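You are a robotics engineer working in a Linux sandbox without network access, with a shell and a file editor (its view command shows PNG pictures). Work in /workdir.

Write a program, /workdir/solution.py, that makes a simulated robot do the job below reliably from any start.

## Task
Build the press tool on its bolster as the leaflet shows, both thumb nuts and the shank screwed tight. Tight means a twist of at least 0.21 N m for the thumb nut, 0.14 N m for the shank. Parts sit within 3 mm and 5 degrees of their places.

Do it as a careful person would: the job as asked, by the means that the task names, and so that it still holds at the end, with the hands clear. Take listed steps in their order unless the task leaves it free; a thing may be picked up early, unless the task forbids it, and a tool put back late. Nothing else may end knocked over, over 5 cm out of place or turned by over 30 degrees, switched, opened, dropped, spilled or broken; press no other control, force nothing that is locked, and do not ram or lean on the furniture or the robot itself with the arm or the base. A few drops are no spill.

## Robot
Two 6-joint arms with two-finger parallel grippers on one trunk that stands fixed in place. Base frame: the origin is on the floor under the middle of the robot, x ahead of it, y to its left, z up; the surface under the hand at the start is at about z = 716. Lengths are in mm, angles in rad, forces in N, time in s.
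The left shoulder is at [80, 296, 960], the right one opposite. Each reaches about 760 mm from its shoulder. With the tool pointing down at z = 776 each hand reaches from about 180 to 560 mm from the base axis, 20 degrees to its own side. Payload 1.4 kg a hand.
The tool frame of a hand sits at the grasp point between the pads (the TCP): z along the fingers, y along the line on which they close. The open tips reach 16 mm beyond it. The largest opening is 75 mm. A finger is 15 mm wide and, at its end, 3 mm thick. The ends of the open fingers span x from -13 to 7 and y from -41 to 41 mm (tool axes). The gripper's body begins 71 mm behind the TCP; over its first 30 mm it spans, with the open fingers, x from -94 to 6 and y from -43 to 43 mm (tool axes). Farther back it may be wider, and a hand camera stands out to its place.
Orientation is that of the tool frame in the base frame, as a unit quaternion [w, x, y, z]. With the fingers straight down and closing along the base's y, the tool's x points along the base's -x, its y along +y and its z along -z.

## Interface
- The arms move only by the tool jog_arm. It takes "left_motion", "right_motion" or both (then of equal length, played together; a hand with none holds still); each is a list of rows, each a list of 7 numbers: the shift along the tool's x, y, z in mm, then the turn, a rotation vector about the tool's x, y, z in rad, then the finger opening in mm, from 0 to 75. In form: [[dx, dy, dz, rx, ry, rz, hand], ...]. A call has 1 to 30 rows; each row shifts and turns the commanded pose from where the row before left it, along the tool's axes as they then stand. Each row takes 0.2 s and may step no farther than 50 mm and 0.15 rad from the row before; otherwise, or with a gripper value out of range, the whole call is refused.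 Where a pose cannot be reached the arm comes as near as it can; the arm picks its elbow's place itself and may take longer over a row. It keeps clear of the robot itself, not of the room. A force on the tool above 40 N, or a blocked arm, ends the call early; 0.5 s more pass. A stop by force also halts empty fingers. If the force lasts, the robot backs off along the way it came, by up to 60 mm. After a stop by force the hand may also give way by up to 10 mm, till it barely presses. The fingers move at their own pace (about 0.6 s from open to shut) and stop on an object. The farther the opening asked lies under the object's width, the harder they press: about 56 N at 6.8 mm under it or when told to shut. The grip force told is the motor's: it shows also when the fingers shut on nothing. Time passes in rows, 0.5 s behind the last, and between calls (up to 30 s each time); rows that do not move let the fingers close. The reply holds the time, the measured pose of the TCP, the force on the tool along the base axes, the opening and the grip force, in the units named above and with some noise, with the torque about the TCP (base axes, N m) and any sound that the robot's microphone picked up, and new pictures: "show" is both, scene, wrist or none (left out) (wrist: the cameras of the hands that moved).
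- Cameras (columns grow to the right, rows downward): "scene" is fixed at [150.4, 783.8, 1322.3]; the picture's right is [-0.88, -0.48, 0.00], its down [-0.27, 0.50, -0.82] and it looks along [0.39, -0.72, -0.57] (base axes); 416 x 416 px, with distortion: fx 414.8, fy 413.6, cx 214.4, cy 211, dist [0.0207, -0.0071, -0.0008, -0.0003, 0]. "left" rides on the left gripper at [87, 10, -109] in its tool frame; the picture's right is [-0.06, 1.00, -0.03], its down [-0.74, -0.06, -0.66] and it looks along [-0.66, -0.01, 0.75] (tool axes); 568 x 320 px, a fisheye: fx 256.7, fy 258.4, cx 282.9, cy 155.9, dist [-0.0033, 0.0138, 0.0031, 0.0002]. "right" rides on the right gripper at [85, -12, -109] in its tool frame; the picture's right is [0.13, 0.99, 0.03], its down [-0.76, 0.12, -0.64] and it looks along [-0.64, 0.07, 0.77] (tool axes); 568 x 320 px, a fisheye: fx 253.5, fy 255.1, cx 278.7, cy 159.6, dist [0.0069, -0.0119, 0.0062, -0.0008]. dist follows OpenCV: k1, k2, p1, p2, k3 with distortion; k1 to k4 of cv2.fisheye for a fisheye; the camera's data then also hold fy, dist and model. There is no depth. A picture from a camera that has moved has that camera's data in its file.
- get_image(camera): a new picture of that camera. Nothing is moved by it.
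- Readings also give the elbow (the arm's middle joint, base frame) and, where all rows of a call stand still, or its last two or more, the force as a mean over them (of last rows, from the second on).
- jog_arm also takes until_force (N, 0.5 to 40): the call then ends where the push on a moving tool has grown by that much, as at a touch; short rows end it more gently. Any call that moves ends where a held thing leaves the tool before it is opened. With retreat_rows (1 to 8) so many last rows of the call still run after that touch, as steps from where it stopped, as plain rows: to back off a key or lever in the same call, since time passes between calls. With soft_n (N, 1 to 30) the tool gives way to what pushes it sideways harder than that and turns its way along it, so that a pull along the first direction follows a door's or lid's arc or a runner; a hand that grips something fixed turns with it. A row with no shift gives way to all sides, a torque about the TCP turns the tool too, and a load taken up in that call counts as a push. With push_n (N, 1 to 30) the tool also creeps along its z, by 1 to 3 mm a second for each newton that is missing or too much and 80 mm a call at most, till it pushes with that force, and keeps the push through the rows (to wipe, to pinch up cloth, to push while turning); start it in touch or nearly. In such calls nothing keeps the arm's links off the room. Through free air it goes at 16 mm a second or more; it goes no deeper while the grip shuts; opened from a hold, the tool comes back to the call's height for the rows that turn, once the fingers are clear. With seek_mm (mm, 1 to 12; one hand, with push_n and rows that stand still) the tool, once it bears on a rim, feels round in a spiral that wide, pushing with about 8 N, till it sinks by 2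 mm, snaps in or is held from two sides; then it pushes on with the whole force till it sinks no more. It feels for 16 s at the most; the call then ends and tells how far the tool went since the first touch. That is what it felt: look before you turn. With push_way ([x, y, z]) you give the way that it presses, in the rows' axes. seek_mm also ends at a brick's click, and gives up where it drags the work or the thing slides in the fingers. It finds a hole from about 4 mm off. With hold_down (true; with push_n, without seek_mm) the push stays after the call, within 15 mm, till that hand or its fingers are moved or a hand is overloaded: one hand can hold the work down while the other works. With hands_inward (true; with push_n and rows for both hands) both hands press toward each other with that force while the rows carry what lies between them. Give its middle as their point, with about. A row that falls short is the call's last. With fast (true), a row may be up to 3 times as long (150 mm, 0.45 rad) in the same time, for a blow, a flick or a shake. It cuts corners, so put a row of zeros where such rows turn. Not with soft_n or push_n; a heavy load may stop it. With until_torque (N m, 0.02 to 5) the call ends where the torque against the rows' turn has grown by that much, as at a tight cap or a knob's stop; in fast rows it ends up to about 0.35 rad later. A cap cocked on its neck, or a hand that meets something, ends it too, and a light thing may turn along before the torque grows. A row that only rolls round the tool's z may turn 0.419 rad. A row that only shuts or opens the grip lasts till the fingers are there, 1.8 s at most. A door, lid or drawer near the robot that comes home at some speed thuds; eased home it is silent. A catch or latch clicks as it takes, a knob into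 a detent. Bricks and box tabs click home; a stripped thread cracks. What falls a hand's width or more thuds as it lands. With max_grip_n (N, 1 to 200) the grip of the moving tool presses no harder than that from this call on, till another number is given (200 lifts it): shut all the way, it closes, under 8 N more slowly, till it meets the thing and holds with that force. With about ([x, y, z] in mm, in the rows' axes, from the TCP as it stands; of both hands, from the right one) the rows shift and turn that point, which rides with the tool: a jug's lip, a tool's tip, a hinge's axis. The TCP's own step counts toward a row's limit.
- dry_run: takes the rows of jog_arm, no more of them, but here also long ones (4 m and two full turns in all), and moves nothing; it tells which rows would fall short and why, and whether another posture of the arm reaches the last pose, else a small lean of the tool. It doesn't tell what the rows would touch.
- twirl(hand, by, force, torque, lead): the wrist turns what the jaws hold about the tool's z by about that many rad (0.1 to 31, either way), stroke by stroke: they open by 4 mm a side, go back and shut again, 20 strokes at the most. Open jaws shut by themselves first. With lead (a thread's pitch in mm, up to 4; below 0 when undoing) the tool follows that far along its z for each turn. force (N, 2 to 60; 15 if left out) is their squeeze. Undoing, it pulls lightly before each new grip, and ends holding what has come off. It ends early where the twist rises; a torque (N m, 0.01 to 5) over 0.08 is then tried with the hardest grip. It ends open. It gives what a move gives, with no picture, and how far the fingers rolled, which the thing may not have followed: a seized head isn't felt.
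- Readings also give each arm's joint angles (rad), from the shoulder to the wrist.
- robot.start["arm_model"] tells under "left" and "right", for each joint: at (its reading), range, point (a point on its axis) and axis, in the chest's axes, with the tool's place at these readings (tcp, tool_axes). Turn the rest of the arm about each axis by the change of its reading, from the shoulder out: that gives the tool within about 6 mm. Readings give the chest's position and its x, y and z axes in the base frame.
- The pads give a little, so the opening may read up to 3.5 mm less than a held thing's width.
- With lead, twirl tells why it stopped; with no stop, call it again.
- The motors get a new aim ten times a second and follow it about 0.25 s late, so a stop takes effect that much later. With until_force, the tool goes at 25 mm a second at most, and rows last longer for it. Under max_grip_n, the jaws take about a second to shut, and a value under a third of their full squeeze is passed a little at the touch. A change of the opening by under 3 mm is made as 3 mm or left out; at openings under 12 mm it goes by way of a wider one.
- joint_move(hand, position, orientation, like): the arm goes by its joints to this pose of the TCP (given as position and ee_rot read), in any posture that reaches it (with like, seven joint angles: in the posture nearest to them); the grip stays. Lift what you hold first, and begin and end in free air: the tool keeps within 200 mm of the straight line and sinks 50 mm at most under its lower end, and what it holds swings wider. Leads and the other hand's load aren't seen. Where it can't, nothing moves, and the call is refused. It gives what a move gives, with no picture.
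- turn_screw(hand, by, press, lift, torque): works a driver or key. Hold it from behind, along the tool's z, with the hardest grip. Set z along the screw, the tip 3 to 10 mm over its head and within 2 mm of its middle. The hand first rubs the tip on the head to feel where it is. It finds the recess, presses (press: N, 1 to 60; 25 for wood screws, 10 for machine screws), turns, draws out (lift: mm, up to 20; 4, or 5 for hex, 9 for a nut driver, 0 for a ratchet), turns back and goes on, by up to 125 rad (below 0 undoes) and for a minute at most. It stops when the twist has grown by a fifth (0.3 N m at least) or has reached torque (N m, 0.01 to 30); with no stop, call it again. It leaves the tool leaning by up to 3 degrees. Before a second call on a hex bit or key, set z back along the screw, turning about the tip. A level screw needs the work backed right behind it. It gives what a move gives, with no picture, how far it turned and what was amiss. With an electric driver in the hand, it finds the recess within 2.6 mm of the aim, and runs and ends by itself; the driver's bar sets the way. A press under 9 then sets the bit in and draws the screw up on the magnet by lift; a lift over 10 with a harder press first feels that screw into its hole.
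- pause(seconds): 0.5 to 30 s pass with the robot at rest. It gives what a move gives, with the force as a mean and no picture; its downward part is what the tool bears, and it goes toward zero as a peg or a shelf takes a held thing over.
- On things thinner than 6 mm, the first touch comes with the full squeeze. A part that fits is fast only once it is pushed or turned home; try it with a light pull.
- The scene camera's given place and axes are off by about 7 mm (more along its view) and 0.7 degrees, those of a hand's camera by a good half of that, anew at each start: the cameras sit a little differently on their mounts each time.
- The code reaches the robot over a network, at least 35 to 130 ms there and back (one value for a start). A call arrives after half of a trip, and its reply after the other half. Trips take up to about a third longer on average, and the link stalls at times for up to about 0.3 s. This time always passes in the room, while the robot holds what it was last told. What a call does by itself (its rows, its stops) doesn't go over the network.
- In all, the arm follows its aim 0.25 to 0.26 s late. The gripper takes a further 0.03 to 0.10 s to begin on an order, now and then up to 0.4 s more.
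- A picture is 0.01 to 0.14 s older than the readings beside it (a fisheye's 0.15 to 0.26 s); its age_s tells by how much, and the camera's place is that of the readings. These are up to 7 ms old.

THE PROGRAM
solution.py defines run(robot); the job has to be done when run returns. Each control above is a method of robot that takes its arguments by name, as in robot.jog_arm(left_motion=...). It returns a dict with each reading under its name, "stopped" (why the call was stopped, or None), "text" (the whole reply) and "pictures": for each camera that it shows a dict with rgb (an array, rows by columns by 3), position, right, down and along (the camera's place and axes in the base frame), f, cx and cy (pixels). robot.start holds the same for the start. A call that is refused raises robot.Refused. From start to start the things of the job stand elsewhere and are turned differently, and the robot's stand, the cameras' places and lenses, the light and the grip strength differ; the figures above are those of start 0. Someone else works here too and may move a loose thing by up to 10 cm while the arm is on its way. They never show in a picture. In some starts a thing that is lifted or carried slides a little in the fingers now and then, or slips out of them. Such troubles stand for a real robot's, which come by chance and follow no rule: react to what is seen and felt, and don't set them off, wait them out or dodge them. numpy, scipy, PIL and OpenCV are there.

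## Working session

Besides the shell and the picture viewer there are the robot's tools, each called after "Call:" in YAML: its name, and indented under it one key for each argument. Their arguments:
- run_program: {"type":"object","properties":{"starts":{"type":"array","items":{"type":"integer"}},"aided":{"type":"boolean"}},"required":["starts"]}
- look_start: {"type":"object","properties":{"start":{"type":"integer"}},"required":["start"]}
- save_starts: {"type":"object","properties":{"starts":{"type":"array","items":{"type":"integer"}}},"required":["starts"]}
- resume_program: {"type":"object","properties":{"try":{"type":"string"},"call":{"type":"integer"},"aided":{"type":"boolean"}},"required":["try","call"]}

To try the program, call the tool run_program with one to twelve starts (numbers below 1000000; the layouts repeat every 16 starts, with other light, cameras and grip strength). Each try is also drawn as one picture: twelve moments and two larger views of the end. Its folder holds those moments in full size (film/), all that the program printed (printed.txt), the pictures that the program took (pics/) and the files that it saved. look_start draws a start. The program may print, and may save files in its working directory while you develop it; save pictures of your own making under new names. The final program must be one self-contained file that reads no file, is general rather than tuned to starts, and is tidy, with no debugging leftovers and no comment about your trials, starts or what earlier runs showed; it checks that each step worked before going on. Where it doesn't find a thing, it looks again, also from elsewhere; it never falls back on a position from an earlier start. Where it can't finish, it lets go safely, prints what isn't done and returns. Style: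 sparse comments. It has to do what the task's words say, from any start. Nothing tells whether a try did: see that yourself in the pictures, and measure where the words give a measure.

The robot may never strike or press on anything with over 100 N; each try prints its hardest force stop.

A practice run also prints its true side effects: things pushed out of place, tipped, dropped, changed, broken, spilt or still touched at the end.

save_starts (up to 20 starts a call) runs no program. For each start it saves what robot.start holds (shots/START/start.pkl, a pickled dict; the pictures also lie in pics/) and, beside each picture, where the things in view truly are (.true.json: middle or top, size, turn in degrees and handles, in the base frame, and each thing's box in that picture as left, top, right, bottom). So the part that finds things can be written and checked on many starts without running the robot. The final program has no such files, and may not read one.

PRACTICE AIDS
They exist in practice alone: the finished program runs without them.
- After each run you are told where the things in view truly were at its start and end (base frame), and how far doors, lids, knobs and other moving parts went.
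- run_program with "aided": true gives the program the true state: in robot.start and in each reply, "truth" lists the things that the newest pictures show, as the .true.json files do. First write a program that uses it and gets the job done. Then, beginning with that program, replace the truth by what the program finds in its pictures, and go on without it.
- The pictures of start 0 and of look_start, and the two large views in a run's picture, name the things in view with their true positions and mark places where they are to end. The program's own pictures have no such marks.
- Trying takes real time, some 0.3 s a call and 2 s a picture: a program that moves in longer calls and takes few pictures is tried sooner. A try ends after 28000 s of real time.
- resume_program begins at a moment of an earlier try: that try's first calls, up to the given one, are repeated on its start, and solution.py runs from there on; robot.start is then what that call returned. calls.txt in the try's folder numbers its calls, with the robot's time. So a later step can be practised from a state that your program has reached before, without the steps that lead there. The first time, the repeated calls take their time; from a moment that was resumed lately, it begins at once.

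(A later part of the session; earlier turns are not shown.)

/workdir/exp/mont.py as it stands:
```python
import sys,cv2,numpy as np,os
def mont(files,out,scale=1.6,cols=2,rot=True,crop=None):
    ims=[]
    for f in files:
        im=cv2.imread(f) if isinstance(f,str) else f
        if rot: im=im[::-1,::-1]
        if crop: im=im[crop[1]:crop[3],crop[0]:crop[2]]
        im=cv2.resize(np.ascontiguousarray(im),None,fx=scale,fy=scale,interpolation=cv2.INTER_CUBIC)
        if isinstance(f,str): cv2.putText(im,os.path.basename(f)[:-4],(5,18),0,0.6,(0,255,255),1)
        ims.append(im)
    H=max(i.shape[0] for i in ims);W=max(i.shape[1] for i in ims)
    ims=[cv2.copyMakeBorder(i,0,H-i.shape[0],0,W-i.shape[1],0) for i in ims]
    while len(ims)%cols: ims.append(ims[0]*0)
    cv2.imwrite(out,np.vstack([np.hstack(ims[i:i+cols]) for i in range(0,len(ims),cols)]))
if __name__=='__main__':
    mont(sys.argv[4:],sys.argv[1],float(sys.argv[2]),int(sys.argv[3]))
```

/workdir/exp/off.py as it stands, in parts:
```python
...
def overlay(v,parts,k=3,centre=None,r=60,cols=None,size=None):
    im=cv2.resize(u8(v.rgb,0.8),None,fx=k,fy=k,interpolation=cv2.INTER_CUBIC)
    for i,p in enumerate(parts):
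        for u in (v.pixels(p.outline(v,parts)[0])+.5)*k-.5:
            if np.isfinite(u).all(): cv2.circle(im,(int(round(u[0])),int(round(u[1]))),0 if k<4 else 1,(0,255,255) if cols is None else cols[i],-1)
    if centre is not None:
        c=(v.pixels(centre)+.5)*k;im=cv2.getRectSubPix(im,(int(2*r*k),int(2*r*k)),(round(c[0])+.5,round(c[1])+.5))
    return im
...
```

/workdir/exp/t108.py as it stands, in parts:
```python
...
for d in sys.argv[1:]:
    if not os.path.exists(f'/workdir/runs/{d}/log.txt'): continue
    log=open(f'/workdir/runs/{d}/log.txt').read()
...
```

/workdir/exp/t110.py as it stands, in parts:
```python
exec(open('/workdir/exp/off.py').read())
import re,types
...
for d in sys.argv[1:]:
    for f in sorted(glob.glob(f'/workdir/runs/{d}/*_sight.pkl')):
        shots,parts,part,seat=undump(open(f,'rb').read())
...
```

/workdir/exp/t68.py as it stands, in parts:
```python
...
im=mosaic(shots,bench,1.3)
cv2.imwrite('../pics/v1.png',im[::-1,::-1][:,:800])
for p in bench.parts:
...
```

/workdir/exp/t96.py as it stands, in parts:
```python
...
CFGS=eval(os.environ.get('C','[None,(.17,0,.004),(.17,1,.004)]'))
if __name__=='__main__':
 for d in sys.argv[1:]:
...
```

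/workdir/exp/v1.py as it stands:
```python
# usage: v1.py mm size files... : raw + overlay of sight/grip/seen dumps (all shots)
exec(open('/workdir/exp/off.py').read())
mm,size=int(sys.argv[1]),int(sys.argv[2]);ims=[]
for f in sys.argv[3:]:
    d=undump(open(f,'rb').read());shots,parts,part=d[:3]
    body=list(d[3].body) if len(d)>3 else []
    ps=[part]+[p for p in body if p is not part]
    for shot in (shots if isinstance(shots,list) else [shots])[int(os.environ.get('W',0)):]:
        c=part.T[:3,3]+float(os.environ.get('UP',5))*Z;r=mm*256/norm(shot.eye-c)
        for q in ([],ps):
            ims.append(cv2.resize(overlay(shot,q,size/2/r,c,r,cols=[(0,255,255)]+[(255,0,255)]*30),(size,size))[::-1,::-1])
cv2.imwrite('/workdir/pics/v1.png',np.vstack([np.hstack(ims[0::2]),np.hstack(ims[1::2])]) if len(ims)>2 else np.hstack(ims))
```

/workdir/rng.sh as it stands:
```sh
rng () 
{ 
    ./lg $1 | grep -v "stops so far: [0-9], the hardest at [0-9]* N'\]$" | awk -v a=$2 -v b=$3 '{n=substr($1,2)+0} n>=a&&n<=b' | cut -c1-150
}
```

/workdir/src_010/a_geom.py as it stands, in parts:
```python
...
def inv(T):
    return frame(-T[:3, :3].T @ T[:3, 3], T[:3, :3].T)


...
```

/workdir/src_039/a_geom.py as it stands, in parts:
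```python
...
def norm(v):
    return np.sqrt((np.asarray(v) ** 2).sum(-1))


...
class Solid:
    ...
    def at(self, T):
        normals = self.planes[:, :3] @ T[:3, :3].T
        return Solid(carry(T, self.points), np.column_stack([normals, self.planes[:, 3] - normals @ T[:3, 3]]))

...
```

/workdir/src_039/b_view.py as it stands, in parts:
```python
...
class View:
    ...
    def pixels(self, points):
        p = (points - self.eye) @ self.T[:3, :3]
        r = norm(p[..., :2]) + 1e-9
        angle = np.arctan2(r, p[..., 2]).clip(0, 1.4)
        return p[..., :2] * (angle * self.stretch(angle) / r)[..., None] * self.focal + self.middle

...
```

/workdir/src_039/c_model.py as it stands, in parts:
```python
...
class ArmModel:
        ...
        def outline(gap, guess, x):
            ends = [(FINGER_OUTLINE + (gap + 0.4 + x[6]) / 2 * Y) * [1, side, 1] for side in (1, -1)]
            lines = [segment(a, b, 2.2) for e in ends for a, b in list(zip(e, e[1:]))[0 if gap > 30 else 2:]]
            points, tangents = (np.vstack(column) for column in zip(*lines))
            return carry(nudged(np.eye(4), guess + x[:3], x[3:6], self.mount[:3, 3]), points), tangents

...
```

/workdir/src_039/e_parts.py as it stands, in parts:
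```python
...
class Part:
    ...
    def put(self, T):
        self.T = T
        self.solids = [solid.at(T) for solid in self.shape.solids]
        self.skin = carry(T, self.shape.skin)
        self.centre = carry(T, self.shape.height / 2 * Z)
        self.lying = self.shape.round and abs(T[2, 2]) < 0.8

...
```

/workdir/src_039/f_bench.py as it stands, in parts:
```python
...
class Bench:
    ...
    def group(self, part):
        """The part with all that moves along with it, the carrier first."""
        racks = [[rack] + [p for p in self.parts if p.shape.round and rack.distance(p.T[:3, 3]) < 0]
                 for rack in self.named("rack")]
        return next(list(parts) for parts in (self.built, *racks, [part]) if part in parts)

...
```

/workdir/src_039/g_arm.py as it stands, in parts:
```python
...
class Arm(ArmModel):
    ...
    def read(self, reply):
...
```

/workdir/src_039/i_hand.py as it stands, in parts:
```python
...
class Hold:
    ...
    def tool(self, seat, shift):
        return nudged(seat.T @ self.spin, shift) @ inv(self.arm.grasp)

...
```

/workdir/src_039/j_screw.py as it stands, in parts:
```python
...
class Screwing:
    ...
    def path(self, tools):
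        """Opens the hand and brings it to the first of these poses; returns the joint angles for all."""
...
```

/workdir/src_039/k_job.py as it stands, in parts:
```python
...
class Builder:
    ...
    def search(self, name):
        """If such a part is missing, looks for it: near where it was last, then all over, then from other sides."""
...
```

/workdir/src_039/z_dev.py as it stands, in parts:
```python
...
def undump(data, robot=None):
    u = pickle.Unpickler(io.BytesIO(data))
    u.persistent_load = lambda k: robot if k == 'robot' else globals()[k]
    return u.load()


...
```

Call:
run_program:
  starts: [256,257,259,261,263,265,266,267,269,270]

```text
start 256: the program ran to its end; ended at 2263 s after 1504 calls; force stops 0; side effects: none; picture: runs/039_start256/film.png
truly, at the start (base frame, mm): guide pillar middle [561.0, 391.0, 766.0], turned -12.0 degrees; long dowel middle [549.0, 296.0, 747.0], turned 9.0 degrees; brass spacer middle [502.0, 198.0, 721.0], turned 85.0 degrees; pillar spring middle [385.0, 346.0, 737.0], turned 147.0 degrees; bronze guide bush middle [458.0, 400.0, 727.0], turned 145.0 degrees; guide pillar middle [555.0, 344.0, 766.0], turned 171.0 degrees; long dowel middle [544.0, 248.0, 747.0], turned 20.0 degrees; brass spacer middle [310.0, 27.0, 721.0], turned 138.0 degrees; pillar spring middle [711.0, 332.0, 737.0], turned -89.0 degrees; bronze guide bush middle [360.0, 144.0, 727.0], turned 112.0 degrees; die plate middle [333.0, -245.0, 723.0], turned -152.0 degrees; stripper plate middle [581.0, 2.0, 721.0], turned 153.0 degrees; punch plate middle [585.0, -277.0, 738.0], turned 27.0 degrees; thin punch middle [395.0, -62.0, 738.0], turned -150.0 degrees; thick punch middle [430.0, 337.0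, 738.0], turned 84.0 degrees; thin punch middle [647.0, 344.0, 738.0], turned -115.0 degrees
truly, at the end (base frame, mm): guide pillar middle [476.0, 119.0, 766.0], turned 149.0 degrees; pillar spring middle [454.0, -6.0, 757.0], turned 34.0 degrees; bronze guide bush middle [477.0, 119.0, 789.0], turned -148.0 degrees; guide pillar middle [454.0, -6.0, 766.0], turned 124.0 degrees; pillar spring middle [475.0, 119.0, 757.0], turned 172.0 degrees; bronze guide bush middle [453.0, -5.0, 789.0], turned 101.0 degrees; die plate middle [465.0, 56.0, 743.0], turned -99.0 degrees; stripper plate middle [465.0, 57.0, 764.0], turned 81.0 degrees; punch plate middle [465.0, 57.0, 805.0], turned 79.0 degrees; head plate middle [464.0, 57.0, 811.0], turned 79.0 degrees; thumb nut middle [472.0, 92.0, 824.0], turned -91.0 degrees; thumb nut middle [458.0, 23.0, 824.0], turned -105.0 degrees; shank middle [464.0, 57.0, 832.0], turned -76.0 degrees; pin stand middle [527.0, 323.0, 727.0], turned -97.0 degrees
The press tool is built and screwed tight.

start 257: the program ran to its end; ended at 2147 s after 1455 calls; force stops 0; side effects: none; picture: runs/039_start257/film.png
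truly, at the start (base frame, mm): guide pillar middle [437.0, 401.0, 777.0], turned -110.0 degrees; long dowel middle [452.0, 301.0, 756.0], turned -36.0 degrees; brass spacer middle [346.0, 457.0, 729.0], turned 178.0 degrees; pillar spring middle [460.0, 102.0, 745.0], turned -177.0 degrees; bronze guide bush middle [178.0, 532.0, 736.0], turned -171.0 degrees; guide pillar middle [445.0, 351.0, 777.0], turned 96.0 degrees; long dowel middle [459.0, 251.0, 756.0], turned 140.0 degrees; brass spacer middle [251.0, 40.0, 729.0], turned -151.0 degrees; pillar spring middle [536.0, 470.0, 745.0], turned -113.0 degrees; bronze guide bush middle [263.0, 267.0, 736.0], turned 142.0 degrees; die plate middle [608.0, -226.0, 731.0], turned 29.0 degrees; stripper plate middle [295.0, -287.0, 729.0], turned 137.0 degrees; punch plate middle [421.0, -216.0, 747.0], turned -76.0 degrees; thin punch middle [539.0, 50.0, 747.0], turned 48.0 degrees; thick punch middle [500.0, 213.0, 747.0], turned -43.0 degrees; thin punch middle [512.0, 19.0, 747.0], turned -95.0 degrees
truly, at the end (base frame, mm): guide pillar middle [371.0, 95.0, 777.0], turned -166.0 degrees; pillar spring middle [433.0, -22.0, 767.0], turned 151.0 degrees; bronze guide bush middle [371.0, 95.0, 800.0], turned 98.0 degrees; guide pillar middle [433.0, -22.0, 777.0], turned 163.0 degrees; pillar spring middle [371.0, 94.0, 767.0], turned 172.0 degrees; bronze guide bush middle [432.0, -22.0, 800.0], turned -131.0 degrees; die plate middle [402.0, 36.0, 752.0], turned 120.0 degrees; stripper plate middle [402.0, 36.0, 774.0], turned 119.0 degrees; punch plate middle [402.0, 37.0, 817.0], turned -63.0 degrees; head plate middle [402.0, 36.0, 823.0], turned 117.0 degrees; thumb nut middle [385.0, 70.0, 836.0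], turned -124.0 degrees; thumb nut middle [418.0, 4.0, 837.0], turned 7.0 degrees; shank middle [401.0, 36.0, 846.0], turned -13.0 degrees; pin stand middle [421.0, 322.0, 736.0], turned -82.0 degrees
The press tool is built and screwed tight.

start 259: the program ran to its end; ended at 2382 s after 1637 calls; force stops 0; side effects: none; picture: runs/039_start259/film.png
truly, at the start (base frame, mm): guide pillar middle [536.0, 274.0, 778.0], turned -174.0 degrees; long dowel middle [524.0, 174.0, 757.0], turned 16.0 degrees; brass spacer middle [308.0, -96.0, 730.0], turned 166.0 degrees; pillar spring middle [383.0, 283.0, 747.0], turned 174.0 degrees; bronze guide bush middle [298.0, -10.0, 737.0], turned -71.0 degrees; guide pillar middle [530.0, 224.0, 778.0], turned -147.0 degrees; long dowel middle [518.0, 124.0, 757.0], turned 137.0 degrees; brass spacer middle [482.0, 405.0, 730.0], turned -101.0 degrees; pillar spring middle [534.0, 340.0, 747.0], turned -39.0 degrees; bronze guide bush middle [348.0, 77.0, 737.0], turned -23.0 degrees; die plate middle [336.0, -216.0, 732.0], turned 169.0 degrees; stripper plate middle [452.0, -166.0, 730.0], turned 6.0 degrees; punch plate middle [443.0, -381.0, 749.0], turned -168.0 degrees; thin punch middle [549.0, -5.0, 749.0], turned -165.0 degrees; thick punch middle [342.0, 407.0, 749.0], turned 112.0 degrees; thin punch middle [602.0, 76.0, 749.0], turned 38.0 degrees
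truly, at the end (base frame, mm): guide pillar middle [462.0, 49.0, 778.0], turned -20.0 degrees; pillar spring middle [465.0, -83.0, 768.0], turned 154.0 degrees; bronze guide bush middle [464.0, -83.0, 801.0], turned 176.0 degrees; guide pillar middle [465.0, -83.0, 778.0], turned -155.0 degrees; pillar spring middle [462.0, 49.0, 768.0], turned -129.0 degrees; bronze guide bush middle [463.0, 49.0, 801.0], turned 70.0 degrees; die plate middle [463.0, -17.0, 753.0], turned -88.0 degrees; stripper plate middle [464.0, -17.0, 775.0], turned 92.0 degrees; punch plate middle [463.0, -17.0, 818.0], turned -90.0 degrees; head plate middle [463.0, -17.0, 824.0], turned -90.0 degrees; thumb nut middle [464.0, -54.0, 838.0], turned -81.0 degrees; thumb nut middle [463.0, 20.0, 837.0], turned -135.0 degrees; shank middle [463.0, -17.0, 846.0], turned -105.0 degrees
Trying again: the right arm cannot reach that far.
Trying again: the shank is not where it was.
The press tool is built and screwed tight.

start 261: the program ran to its end; ended at 2315 s after 1497 calls; force stops 0; side effects: none; picture: runs/039_start261/film.png
truly, at the start (base frame, mm): guide pillar middle [498.0, 250.0, 771.0], turned 64.0 degrees; long dowel middle [521.0, 151.0, 751.0], turned -152.0 degrees; brass spacer middle [396.0, 277.0, 723.0], turned -37.0 degrees; pillar spring middle [314.0, 341.0, 740.0], turned 171.0 degrees; bronze guide bush middle [287.0, 150.0, 730.0], turned 13.0 degrees; guide pillar middle [510.0, 201.0, 771.0], turned 126.0 degrees; long dowel middle [533.0, 102.0, 751.0], turned 122.0 degrees; brass spacer middle [313.0, 33.0, 723.0], turned -135.0 degrees; pillar spring middle [681.0, 280.0, 740.0], turned -30.0 degrees; bronze guide bush middle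 [408.0, 394.0, 730.0], turned -61.0 degrees; die plate middle [340.0, -191.0, 725.0], turned 4.0 degrees; stripper plate middle [562.0, -237.0, 723.0], turned -99.0 degrees; punch plate middle [460.0, -297.0, 742.0], turned 84.0 degrees; thin punch middle [572.0, 243.0, 742.0], turned 20.0 degrees; thick punch middle [609.0, 162.0, 742.0], turned 160.0 degrees; thin punch middle [323.0, 171.0, 742.0], turned 23.0 degrees
truly, at the end (base frame, mm): guide pillar middle [403.0, 21.0, 771.0], turned -69.0 degrees; bronze guide bush middle [466.0, -94.0, 794.0], turned 129.0 degrees; guide pillar middle [467.0, -94.0, 771.0], turned -59.0 degrees; brass spacer middle [454.0, -69.0, 758.0], turned 120.0 degrees; pillar spring middle [467.0, -94.0, 761.0], turned -59.0 degrees; die plate middle [435.0, -37.0, 747.0], turned 120.0 degrees; stripper plate middle [435.0, -36.0, 768.0], turned 120.0 degrees; punch plate middle [435.0, -36.0, 812.0], turned -62.0 degrees; head plate middle [435.0, -37.0, 817.0], turned -62.0 degrees; thumb nut middle [418.0, -4.0, 831.0], turned 31.0 degrees; thumb nut middle [452.0, -69.0, 831.0], turned 77.0 degrees; shank middle [435.0, -37.0, 840.0], turned 161.0 degrees
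The press tool is built and screwed tight.

start 263: the program ran to its end; ended at 2231 s after 1497 calls; force stops 0; side effects: none; picture: runs/039_start263/film.png
truly, at the start (base frame, mm): guide pillar middle [501.0, 272.0, 778.0], turned 118.0 degrees; long dowel middle [532.0, 174.0, 758.0], turned 23.0 degrees; brass spacer middle [298.0, 199.0, 730.0], turned 60.0 degrees; pillar spring middle [518.0, 370.0, 747.0], turned 20.0 degrees; bronze guide bush middle [571.0, 270.0, 737.0], turned -85.0 degrees; guide pillar middle [516.0, 223.0, 778.0], turned 12.0 degrees; long dowel middle [547.0, 125.0, 758.0], turned -173.0 degrees; brass spacer middle [367.0, 202.0, 730.0], turned -78.0 degrees; pillar spring middle [311.0, 76.0, 747.0], turned 14.0 degrees; bronze guide bush middle [283.0, -73.0, 737.0], turned 103.0 degrees; die plate middle [577.0, -410.0, 732.0], turned 155.0 degrees; stripper plate middle [366.0, -178.0, 730.0], turned -69.0 degrees; punch plate middle [548.0, -97.0, 749.0], turned 105.0 degrees; thin punch middle [299.0, 392.0, 749.0], turned 13.0 degrees; thick punch middle [321.0, -84.0, 749.0], turned 36.0 degrees; thin punch middle [505.0, 14.0, 749.0], turned 154.0 degrees
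truly, at the end (base frame, mm): guide pillar middle [437.0, 15.0, 778.0], turned 49.0 degrees; pillar spring middle [437.0, 15.0, 768.0], turned -67.0 degrees; bronze guide bush middle [438.0, 15.0, 802.0], turned -130.0 degrees; guide pillar middle [444.0, -119.0, 778.0], turned -18.0 degrees; brass spacer middle [443.0, -89.0, 765.0], turned 151.0 degrees; pillar spring middle [444.0, -119.0, 768.0], turned -57.0 degrees; bronze guide bush middle [443.0, -118.0, 802.0], turned 51.0 degrees; die plate middle [440.0, -52.0, 754.0], turned -86.0 degrees; stripper plate middle [441.0, -52.0, 775.0], turned -87.0 degrees; punch plate middle [440.0, -51.0, 820.0], turned -88.0 degrees; thick punch middle [441.0, -52.0, 796.0], turned 83.0 degrees; head plate middle [440.0, -52.0, 825.0], turned -89.0 degrees; thumb nut middle [439.0, -14.0, 839.0], turned 3.0 degrees; thumb nut middle [441.0, -89.0, 839.0], turned 33.0 degrees; shank middle [440.0, -51.0, 848.0], turned -104.0 degrees
The press tool is built and screwed tight.

start 265: the program ran to its end; ended at 2257 s after 1507 calls; force stops 0; side effects: none; picture: runs/039_start265/film.png
truly, at the start (base frame, mm): guide pillar middle [488.0, 359.0, 771.0], turned -70.0 degrees; long dowel middle [524.0, 264.0, 751.0], turned -87.0 degrees; brass spacer middle [651.0, 324.0, 724.0], turned 97.0 degrees; pillar spring middle [342.0, 354.0, 740.0], turned 147.0 degrees; bronze guide bush middle [359.0, 435.0, 731.0], turned -35.0 degrees; guide pillar middle [506.0, 312.0, 771.0], turned 85.0 degrees; long dowel middle [541.0, 217.0, 751.0], turned -65.0 degrees; brass spacer middle [335.0, -114.0, 724.0], turned -9.0 degrees; pillar spring middle [719.0, 256.0, 740.0], turned 58.0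 degrees; bronze guide bush middle [313.0, 451.0, 731.0], turned 50.0 degrees; die plate middle [326.0, -9.0, 726.0], turned -67.0 degrees; stripper plate middle [360.0, -368.0, 724.0], turned 91.0 degrees; punch plate middle [555.0, -341.0, 742.0], turned -105.0 degrees; thin punch middle [352.0, 165.0, 742.0], turned -26.0 degrees; thick punch middle [604.0, 438.0, 742.0], turned 134.0 degrees; thin punch middle [543.0, 23.0, 742.0], turned 144.0 degrees
truly, at the end (base frame, mm): guide pillar middle [464.0, 41.0, 771.0], turned 141.0 degrees; pillar spring middle [464.0, 41.0, 762.0], turned -151.0 degrees; bronze guide bush middle [452.0, -90.0, 795.0], turned -102.0 degrees; guide pillar middle [453.0, -90.0, 771.0], turned -118.0 degrees; pillar spring middle [453.0, -91.0, 762.0], turned -5.0 degrees; bronze guide bush middle [465.0, 41.0, 795.0], turned 90.0 degrees; die plate middle [459.0, -25.0, 747.0], turned -94.0 degrees; stripper plate middle [458.0, -25.0, 768.0], turned -94.0 degrees; punch plate middle [458.0, -24.0, 812.0], turned 84.0 degrees; thick punch middle [458.0, -25.0, 789.0], turned 8.0 degrees; head plate middle [458.0, -25.0, 818.0], turned -97.0 degrees; thumb nut middle [462.0, 12.0, 831.0], turned -139.0 degrees; thumb nut middle [454.0, -61.0, 831.0], turned 71.0 degrees; shank middle [458.0, -25.0, 840.0], turned 5.0 degrees; pin stand middle [490.0, 279.0, 731.0], turned -70.0 degrees
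The press tool is built and screwed tight.

start 266: the program ran to its end; ended at 2047 s after 1387 calls; force stops 0; side effects: none; picture: runs/039_start266/film.png
truly, at the start (base frame, mm): guide pillar middle [483.0, 280.0, 778.0], turned -164.0 degrees; long dowel middle [470.0, 181.0, 758.0], turned 148.0 degrees; brass spacer middle [353.0, -112.0, 731.0], turned -94.0 degrees; pillar spring middle [539.0, 4.0, 747.0], turned 113.0 degrees; bronze guide bush middle [335.0, 273.0, 738.0], turned 80.0 degrees; guide pillar middle [476.0, 231.0, 778.0], turned 130.0 degrees; long dowel middle [464.0, 131.0, 758.0], turned 45.0 degrees; brass spacer middle [424.0, 62.0, 731.0], turned 66.0 degrees; pillar spring middle [597.0, 136.0, 747.0], turned 92.0 degrees; bronze guide bush middle [338.0, 38.0, 738.0], turned -12.0 degrees; die plate middle [403.0, -428.0, 733.0], turned 45.0 degrees; stripper plate middle [411.0, -287.0, 731.0], turned -96.0 degrees; punch plate middle [493.0, -285.0, 749.0], turned 79.0 degrees; thin punch middle [546.0, 54.0, 749.0], turned 177.0 degrees; thick punch middle [530.0, 113.0, 749.0], turned 117.0 degrees; thin punch middle [283.0, -123.0, 749.0], turned 2.0 degrees
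truly, at the end (base frame, mm): guide pillar middle [445.0, -3.0, 778.0], turned 164.0 degrees; pillar spring middle [494.0, -125.0, 769.0], turned 164.0 degrees; bronze guide bush middle [446.0, -3.0, 802.0], turned 42.0 degrees; guide pillar middle [494.0, -125.0, 779.0], turned 177.0 degrees; long dowel middle [484.0, -98.0, 758.0], turned 46.0 degrees; brass spacer middle [455.0, -30.0, 766.0], turned -153.0 degrees; pillar spring middle [445.0, -3.0, 769.0], turned 39.0 degrees; bronze guide bush middle [493.0, -126.0, 802.0], turned 12.0 degrees; die plate middle [469.0, -65.0, 754.0], turned -67.0 degrees; stripper plate middle [469.0, -65.0, 775.0], turned 112.0 degrees; punch plate middle [469.0, -64.0, 819.0], turned -69.0 degrees; head plate middle [469.0, -65.0, 825.0], turned -70.0 degrees; thumb nut middle [482.0, -99.0, 838.0], turned -91.0 degrees; thumb nut middle [456.0, -30.0, 838.0], turned 92.0 degrees; shank middle [469.0, -65.0, 847.0], turned 98.0 degrees; pin stand middle [446.0, 209.0, 738.0], turned -97.0 degrees
Trying again: the bush is not where it was.
The press tool is built and screwed tight.

start 267: the program ran to its end; ended at 1992 s after 1308 calls; force stops 0; side effects: none; picture: runs/039_start267/film.png
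truly, at the start (base frame, mm): guide pillar middle [468.0, 276.0, 772.0], turned -179.0 degrees; long dowel middle [502.0, 179.0, 751.0], turned -29.0 degrees; brass spacer middle [572.0, 205.0, 723.0], turned -156.0 degrees; pillar spring middle [538.0, 344.0, 740.0], turned 142.0 degrees; bronze guide bush middle [342.0, 378.0, 730.0], turned -170.0 degrees; guide pillar middle [485.0, 228.0, 772.0], turned -112.0 degrees; long dowel middle [519.0, 130.0, 751.0], turned -1.0 degrees; brass spacer middle [304.0, 307.0, 723.0], turned -141.0 degrees; pillar spring middle [242.0, -109.0, 740.0], turned -156.0 degrees; bronze guide bush middle [311.0, 115.0, 730.0], turned -158.0 degrees; die plate middle [313.0, -450.0, 725.0], turned -146.0 degrees; stripper plate middle [362.0, -253.0, 723.0], turned -4.0 degrees; punch plate middle [552.0, -310.0, 742.0], turned 166.0 degrees; thin punch middle [359.0, 263.0, 742.0], turned 24.0 degrees; thick punch middle [353.0, 211.0, 742.0], turned -149.0 degrees; thin punch middle [277.0, 347.0, 742.0], turned -119.0 degrees
truly, at the end (base frame, mm): guide pillar middle [462.0, -28.0, 772.0], turned 56.0 degrees; pillar spring middle [461.0, -28.0, 762.0], turned -58.0 degrees; bronze guide bush middle [462.0, -29.0, 796.0], turned 17.0 degrees; guide pillar middle [382.0, -138.0, 772.0], turned 170.0 degrees; pillar spring middle [383.0, -138.0, 762.0], turned 173.0 degrees; bronze guide bush middle [381.0, -137.0, 796.0], turned 62.0 degrees; die plate middle [422.0, -83.0, 747.0], turned -125.0 degrees; stripper plate middle [422.0, -83.0, 769.0], turned 55.0 degrees; punch plate middle [422.0, -83.0, 814.0], turned -127.0 degrees; head plate middle [422.0, -83.0, 820.0], turned -127.0 degrees; thumb nut middle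 [445.0, -53.0, 833.0], turned 143.0 degrees; thumb nut middle [399.0, -114.0, 834.0], turned 173.0 degrees; shank middle [422.0, -83.0, 843.0], turned 66.0 degrees
The press tool is built and screwed tight.

start 269: the program ran to its end; ended at 2668 s after 1794 calls; force stops 0; side effects: pt shank on the floor; picture: runs/039_start269/film.png
truly, at the start (base frame, mm): guide pillar middle [517.0, 265.0, 777.0], turned 30.0 degrees; long dowel middle [516.0, 163.0, 757.0], turned -60.0 degrees; brass spacer middle [515.0, 400.0, 729.0], turned -10.0 degrees; pillar spring middle [365.0, 188.0, 746.0], turned 94.0 degrees; bronze guide bush middle [323.0, 12.0, 736.0], turned -129.0 degrees; guide pillar middle [516.0, 214.0, 777.0], turned 147.0 degrees; long dowel middle [516.0, 112.0, 757.0], turned 117.0 degrees; brass spacer middle [442.0, 58.0, 729.0], turned 160.0 degrees; pillar spring middle [531.0, 53.0, 746.0], turned -81.0 degrees; bronze guide bush middle [312.0, 266.0, 736.0], turned -30.0 degrees; die plate middle [632.0, -258.0, 731.0], turned -101.0 degrees; stripper plate middle [427.0, -279.0, 729.0], turned -77.0 degrees; punch plate middle [520.0, -269.0, 748.0], turned 100.0 degrees; thin punch middle [574.0, -107.0, 748.0], turned -147.0 degrees; thick punch middle [343.0, 346.0, 748.0], turned -36.0 degrees; thin punch middle [395.0, 156.0, 748.0], turned -149.0 degrees
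truly, at the end (base frame, mm): guide pillar middle [455.0, -1.0, 778.0], turned 16.0 degrees; bronze guide bush middle [455.0, -134.0, 801.0], turned -146.0 degrees; guide pillar middle [456.0, -134.0, 778.0], turned 128.0 degrees; brass spacer middle [456.0, -105.0, 765.0], turned 132.0 degrees; pillar spring middle [457.0, -134.0, 768.0], turned -48.0 degrees; bronze guide bush middle [456.0, -1.0, 801.0], turned -168.0 degrees; die plate middle [456.0, -68.0, 753.0], turned -89.0 degrees; stripper plate middle [456.0, -67.0, 774.0], turned -90.0 degrees; punch plate middle [456.0, -67.0, 819.0], turned -91.0 degrees; head plate middle [455.0, -68.0, 824.0], turned -91.0 degrees; thumb nut middle [455.0, -104.0, 838.0], turned -53.0 degrees; thumb nut middle [456.0, -30.0, 838.0], turned -125.0 degrees
Trying again: the stripper plate is not where it was.
Trying again: the right arm was stopped: stopped in row 5 (right hand): the held thing left the tool; the commanded pose is now the measured one.
Trying again: the right arm was stopped: out of reach.
Trying again: the shank is not where it was.
Trying again: the shank is not where it was.
Stopped: a shank is nowhere to be seen. Not done: fit shank, tighten shank.

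start 270: the program ran to its end; ended at 2089 s after 1373 calls; force stops 0; side effects: none; picture: runs/039_start270/film.png
truly, at the start (base frame, mm): guide pillar middle [493.0, 224.0, 771.0], turned -176.0 degrees; long dowel middle [475.0, 124.0, 750.0], turned -8.0 degrees; brass spacer middle [227.0, 262.0, 723.0], turned -73.0 degrees; pillar spring middle [309.0, -82.0, 740.0], turned -100.0 degrees; bronze guide bush middle [374.0, 166.0, 730.0], turned -71.0 degrees; guide pillar middle [484.0, 174.0, 771.0], turned -118.0 degrees; long dowel middle [466.0, 74.0, 750.0], turned 155.0 degrees; brass spacer middle [511.0, 362.0, 723.0], turned 22.0 degrees; pillar spring middle [566.0, 261.0, 740.0], turned 141.0 degrees; bronze guide bush middle [342.0, 266.0, 730.0], turned 168.0 degrees; die plate middle [577.0, -356.0, 725.0], turned 43.0 degrees; stripper plate middle [539.0, 4.0, 723.0], turned -47.0 degrees; punch plate middle [442.0, -320.0, 742.0], turned -109.0 degrees; thin punch middle [321.0, 97.0, 742.0], turned 48.0 degrees; thick punch middle [321.0, 16.0, 742.0], turned 118.0 degrees; thin punch middle [580.0, 135.0, 742.0], turned 2.0 degrees
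truly, at the end (base frame, mm): guide pillar middle [405.0, -14.0, 771.0], turned -7.0 degrees; pillar spring middle [480.0, -123.0, 761.0], turned 159.0 degrees; bronze guide bush middle [479.0, -123.0, 794.0], turned -113.0 degrees; guide pillar middle [480.0, -123.0, 771.0], turned -69.0 degrees; bronze guide bush middle [405.0, -13.0, 794.0], turned -142.0 degrees; die plate middle [442.0, -69.0, 746.0], turned -54.0 degrees; stripper plate middle [442.0, -68.0, 768.0], turned -54.0 degrees; punch plate middle [442.0, -68.0, 812.0], turned 123.0 degrees; head plate middle [443.0, -68.0, 818.0], turned 123.0 degrees; thumb nut middle [463.0, -99.0, 832.0], turned 162.0 degrees; thumb nut middle [422.0, -37.0, 831.0], turned 76.0 degrees; shank middle [442.0, -68.0, 840.0], turned 77.0 degrees
The press tool is built and screwed tight.
```

```bash
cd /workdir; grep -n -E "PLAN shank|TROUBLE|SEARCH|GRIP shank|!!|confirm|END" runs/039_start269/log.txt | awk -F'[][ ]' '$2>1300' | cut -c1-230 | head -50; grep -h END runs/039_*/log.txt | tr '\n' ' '
```

```text
2621:[1406 2074] PLAN shank [593.6 117.9  12.1]
2631:[1413 2087]   confirm [-0.  -0.  -0.6] 0.63 0.54
2644:[1422 2101] GRIP shank 29.23 [ 0.4  0.4 -0.9]
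2661:[1434 2119] PLAN shank [370.7  58.8  12.1]
2671:[1439 2131]   confirm [  0.4  -0.4 -16.2] 0.58 0.37
2678:[1443 2138] GRIP shank -0.77 [ 0.3  0.1 -0.6]
2753:[1475 2178] TROUBLE the shank is not where it was 
2783:[1502 2220] SEARCH shank [455.3 -68.6   0. ] 7 []
2838:[1531 2261] SEARCH shank [455.3 -68.6   0. ] 16 [(array([ 639. , -176. ,   12.1]), np.float64(9.145337391665659e-10))]
2839:[1531 2261] PLAN shank [ 639.  -176.    12.1]
2849:[1534 2273]   confirm [-0.2  0.6 16.4] 0.91 0.48
2862:[1542 2286] GRIP shank -0.77 [-0.  -0.6 -1. ]
2943:[1575 2331] TROUBLE the shank is not where it was 
2978:[1600 2376] SEARCH shank [455.2 -68.3   0. ] 7 []
3031:[1631 2426] SEARCH shank [455.2 -68.3   0. ] 16 []
3114:[1698 2523] SEARCH shank [455.2 -68.3   0. ] 37 []
3116:[1699 2532] !! jog_arm None ['heard: thud']
3117:[1700 2532] !! joint_move None ['heard: thud']
3226:[1792 2651] SEARCH shank [455.2 -68.3   0. ] 67 []
3228:[1794 2668] END wall 4481.27
[1504 2263] END wall 4358.38 [1455 2147] END wall 4525.64 [1637 2382] END wall 4812.05 [1497 2315] END wall 4550.01 [1497 2231] END wall 4428.95 [1507 2257] END wall 4359.11 [1387 2046] END wall 3946.97 [1308 1992] END wall 4182.66 [1794 2668] END wall 4481.27 [1373 2089] END wall 3897.26 
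```

View /workdir/runs/039_start269/film.png

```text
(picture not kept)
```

```bash
cd /workdir; . ./rng.sh; (rng 039_start269 1443 1475; echo; rng 039_start269 1542 1575) | grep -E "SIGHT|PECK|lower|SEEN|track|slide|!!|base" | cut -c1-150; ls runs/039_start269/1{4[5-7],5[5-7]}*.pkl | xargs -n1 basename | tr '\n' ' '; echo; grep -E "shank" runs/039_start259/log.txt | grep -v cand | cut -c1-140 | head -12
```

```text
[1444 2138] track [-1 0] 0 [0.2 0 0 -0.4 -0.2 0] 0.81
[1458 2161] base [0 0] [0 0.2 -0.1 0 0.5 -5.6] 0.92
[1458 2161] slide 0.00 26 8.40
[1458 2161] track [2 2] 0 [0.2 -0.5 0 2.3 8.5 0] 0.40
[1458 2161] SIGHT [-2.2 2.5 4.7] [5.4 4.2 14.5]
[1464 2167] base [0 0] [-0.1 0.1 -0.1 0 0.4 -2.7] 0.92
[1464 2167] track [0 0] 0 [0.3 0.3 0.8 -1.2 12.2 0] 0.43
[1464 2167] SIGHT [3.3 1.8 11.9] [18.6 -17.1 -3.2]
[1470 2174] base [0 0] [0 0.1 -0.2 0.2 -0.1 0.1] 0.92
[1470 2174] track [0 0] 0 [-0.5 0.2 0.4 -0.8 2.3 0] 0.45
[1470 2174] SIGHT [-2.4 -4 -5.8] [-15.8 15.1 2.2]
[1470 2174] PECK shank 0 [0 0] [-1.8 -4.5 -9.6] [-2.4 -4] -9.73
[1475 2178] base [0 0] [0.1 0.1 -0.2 0 -0.1 0.1] 0.94
[1475 2178] SEEN shank 0.00 0.00 [0 -0.5] -2.06 -5.20 -0.04 [0.1 0.2 0] 0.09
[1543 2286] track [0 0] 0 [-0.2 0 0 0.1 0.2 0] 0.84
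[1556 2305] base [0 0] [0 0.1 -0.1 -0.2 -0.2 -1.3] 0.86
[1556 2305] slide 0.00 21 2.28
[1556 2305] track [0 0] 0 [-0.1 0.2 1 -0.5 10 0] 0.45
[1556 2305] SIGHT [-1.3 -0.6 8.7] [8.8 1.4 4.3]
[1562 2311] base [0 0] [0 0.1 -0.1 -0.3 -0.3 -0.5] 0.85
[1562 2311] track [0 0] 0 [-0.2 0.3 0.1 -0.6 5.2 0] 0.49
[1562 2311] SIGHT [1.7 0.8 11.1] [13.2 -15.5 -1.9]
[1565 2313] base [0 0] [0 0.1 -0.1 0 -0.2 0.4] 0.80
[1565 2313] track [0 0] 0 [-0.4 -0.1 0.4 0.4 1 0] 0.49
[1565 2313] SIGHT [-2.5 -2.7 -5.6] [-8.8 16 -2]
[1565 2313] PECK shank 0 [0 0] [-2.4 -2.8 -9.8] [-2.5 -2.7] -9.51
[1570 2318] base [0 0] [0.1 0 -0.2 -0.2 -0.2 -1] 0.86
[1570 2318] SEEN shank 0.00 -0.50 [1 2.5] 17.86 12.83 0.20 [0.2 0.1 -0.3] 0.40
[1575 2331] base [0 0] [0.1 0 0 -0.1 0 -0.5] 0.94
[1575 2331] SEEN shank 5.58 5.50 [0 0] 0.09 -3.28 0.04 [-0.1 0 5.5] 0.12
1458_sight.pkl 1464_sight.pkl 1470_sight.pkl 1475_seen.pkl 1556_sight.pkl 1562_sight.pkl 1565_sight.pkl 1570_seen.pkl 1575_seen.pkl 
[1459 2103] PLAN shank [622.6 318.4  12. ]
[1466 2114] GRIP shank -0.84 [ 0.7  0.5 -0.2]
[1482 2134] PECK shank 0 [0. 0.] [ 0.2  0.6 -4.4] [0.  0.3] -4.54
[1487 2139] SEEN shank 0.00 -0.50 [0.  0.5] 43.56 29.73 0.43 [ 0.4  0.3 -0.7] 0.68
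[1495 2154] SEEN shank 5.04 0.00 [0. 0.] 2.46 2.17 0.20 [-0.5 -0.2  0.1] 0.37
[1524 2193] SEEN shank -0.25 1.00 [0. 0.] 7.80 4.54 0.11 [-0.4 -0.1  1.1] 0.39
[1524 2193] TROUBLE the shank is not where it was 
[1549 2236] SEARCH shank [462.7 -15.7   0. ] 7 [(array([460.9, -15.7, 121.5]), np.float64(0.9995787487884397))]
[1552 2250] SEEN shank 1.12 4.00 [0. 0.] 25.15 12.01 0.45 [-0.1  0.3  4.2] 0.79
[1578 2297] SEEN shank 2.88 2.00 [0. 0.] 29.38 10.64 0.46 [0.1 0.1 1.9] 0.76
[1597 2330] SEEN shank 0.92 0.50 [0. 0.] 30.63 9.43 0.43 [-0.  -0.   0.3] 0.74
[1602 2339] SEEN shank -0.04 0.50 [0. 0.] 26.15 6.65 0.43 [-0.  -0.   0.4] 0.73
```

```bash
cd /workdir/exp; export OMP_NUM_THREADS=1; UP=35 python v1.py 65 380 ../runs/039_start269/{1458,1556}_sight.pkl; grep -h " slide " ../runs/03[589]_*/log.txt | awk '$5>=4 {print $4,$5,$6}' | tr '\n' ';'
```

```text
5.49 4 19.03;0.00 6 95.21;0.00 17 2.81;0.00 10 0.18;0.00 7 52.29;0.00 5 28.02;22.27 19 8.00;0.00 32 1.93;0.00 5 0.14;0.00 14 4.57;0.00 7 0.66;0.00 5 3.85;0.00 6 2.24;0.00 7 136.71;0.00 29 16.46;0.00 26 8.40;0.00 21 2.28;0.00 7 2.03;
```

View /workdir/pics/v1.png

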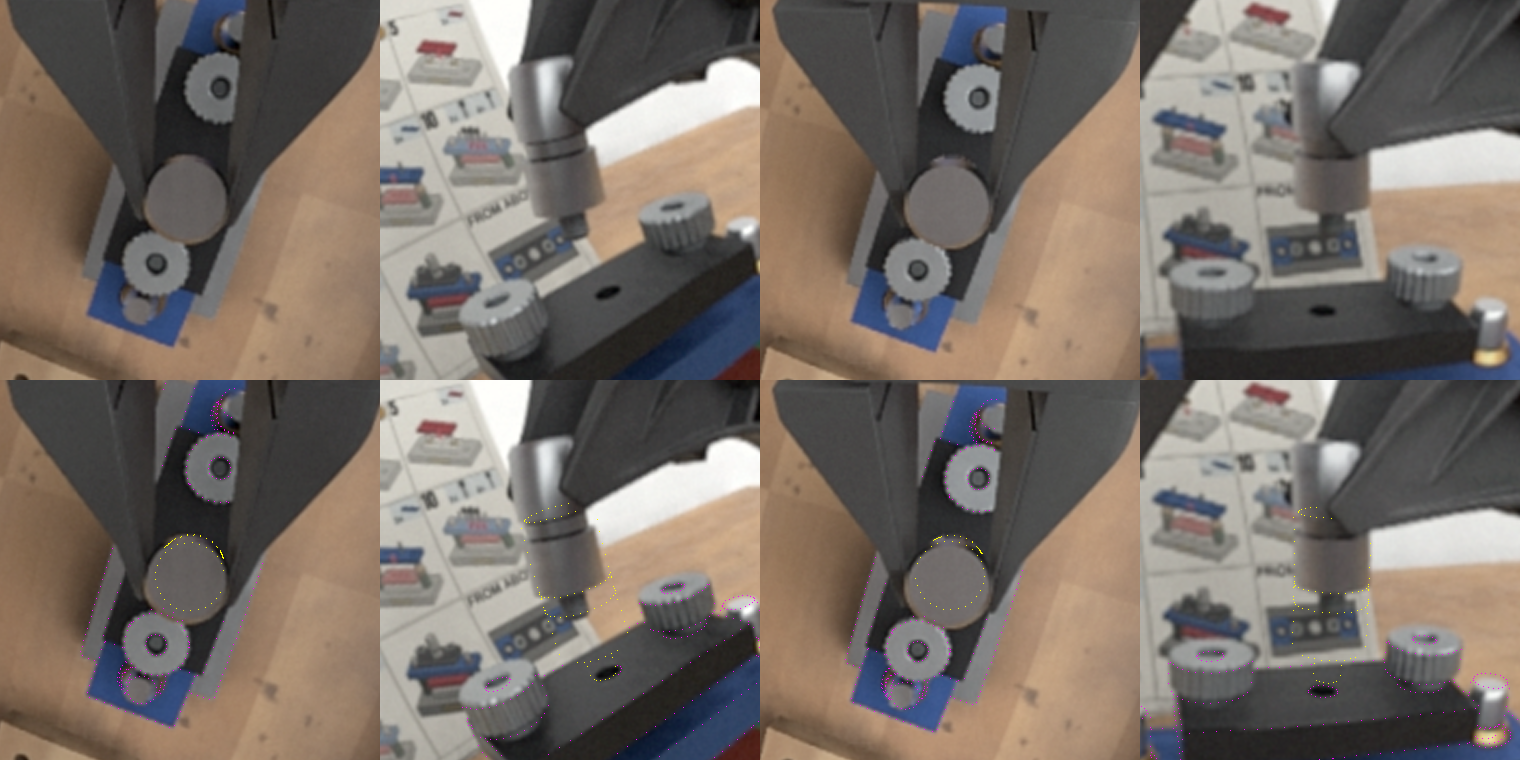

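```bash
cd /workdir/exp; export OMP_NUM_THREADS=1; cat > t112.py <<'EOF'
# collects the first sights (with slide) of every carry, with the grasp from before
exec(open('/workdir/exp/off.py').read())
import re,types
def cases(dirs,only_big=False):
  for d in dirs:
    if not os.path.exists(f'/workdir/runs/{d}/log.txt'): continue
    log=open(f'/workdir/runs/{d}/log.txt').read();fs=sorted(glob.glob(f'/workdir/runs/{d}/*_sight.pkl')+glob.glob(f'/workdir/runs/{d}/*_grip.pkl'))
    for f0,f in zip(fs,fs[1:]):
        n=int(os.path.basename(f)[:4]);m=re.search(r'\[%d \d+\]   slide (\S+) (\S+) (\S+)'%n,log)
        if not m or not f.endswith('sight.pkl') or only_big and int(m.group(2))<4: continue
        s0,_,p0=undump(open(f0,'rb').read())[:3];s0=s0[0] if isinstance(s0,list) else s0
        shots,parts,part,seat=undump(open(f,'rb').read());arm=shots[0].arm
        arm.grasp=inv(s0.tool)@p0.T;was=part.T;part.put(shots[0].tool@arm.grasp)
        yield f'{d[9:]}/{n}',float(m.group(1)),int(m.group(2)),float(m.group(3)),shots,parts,part,seat,was
if __name__=='__main__':
  ims=[]
  for tag,hint,drop,margin,shots,parts,part,seat,was in cases(sys.argv[1:],True):
    v=shots[-1];c=part.centre-drop/2*Z;r=55*256/norm(v.eye-c)
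    im=overlay(v,[part],260/2/r,None);k=260/2/r
    for u in (v.pixels(part.at(was).outline(v,[])[0])+.5)*k-.5: cv2.circle(im,(int(round(u[0])),int(round(u[1]))),1,(255,0,255),-1)
    for u in (v.pixels(part.outline(v,[])[0])+.5)*k-.5: cv2.circle(im,(int(round(u[0])),int(round(u[1]))),1,(0,255,255),-1)
    cc=(v.pixels(c)+.5)*k;im=cv2.getRectSubPix(im,(260,260),(round(cc[0])+.5,round(cc[1])+.5))[::-1,::-1].copy()
    cv2.putText(im,f'{tag} {drop} {margin:.0f} n{len(shots)}',(3,14),0,.5,(0,0,255),2);ims.append(im)
  ims+=[0*ims[0]]*(-len(ims)%6)
  cv2.imwrite('../pics/v1.png',np.vstack([np.hstack(ims[i:i+6]) for i in range(0,len(ims),6)]))
EOF
python t112.py $(ls -d ../runs/03[4589]_start*/ | xargs -n1 basename)
```

```text
(no output)
```

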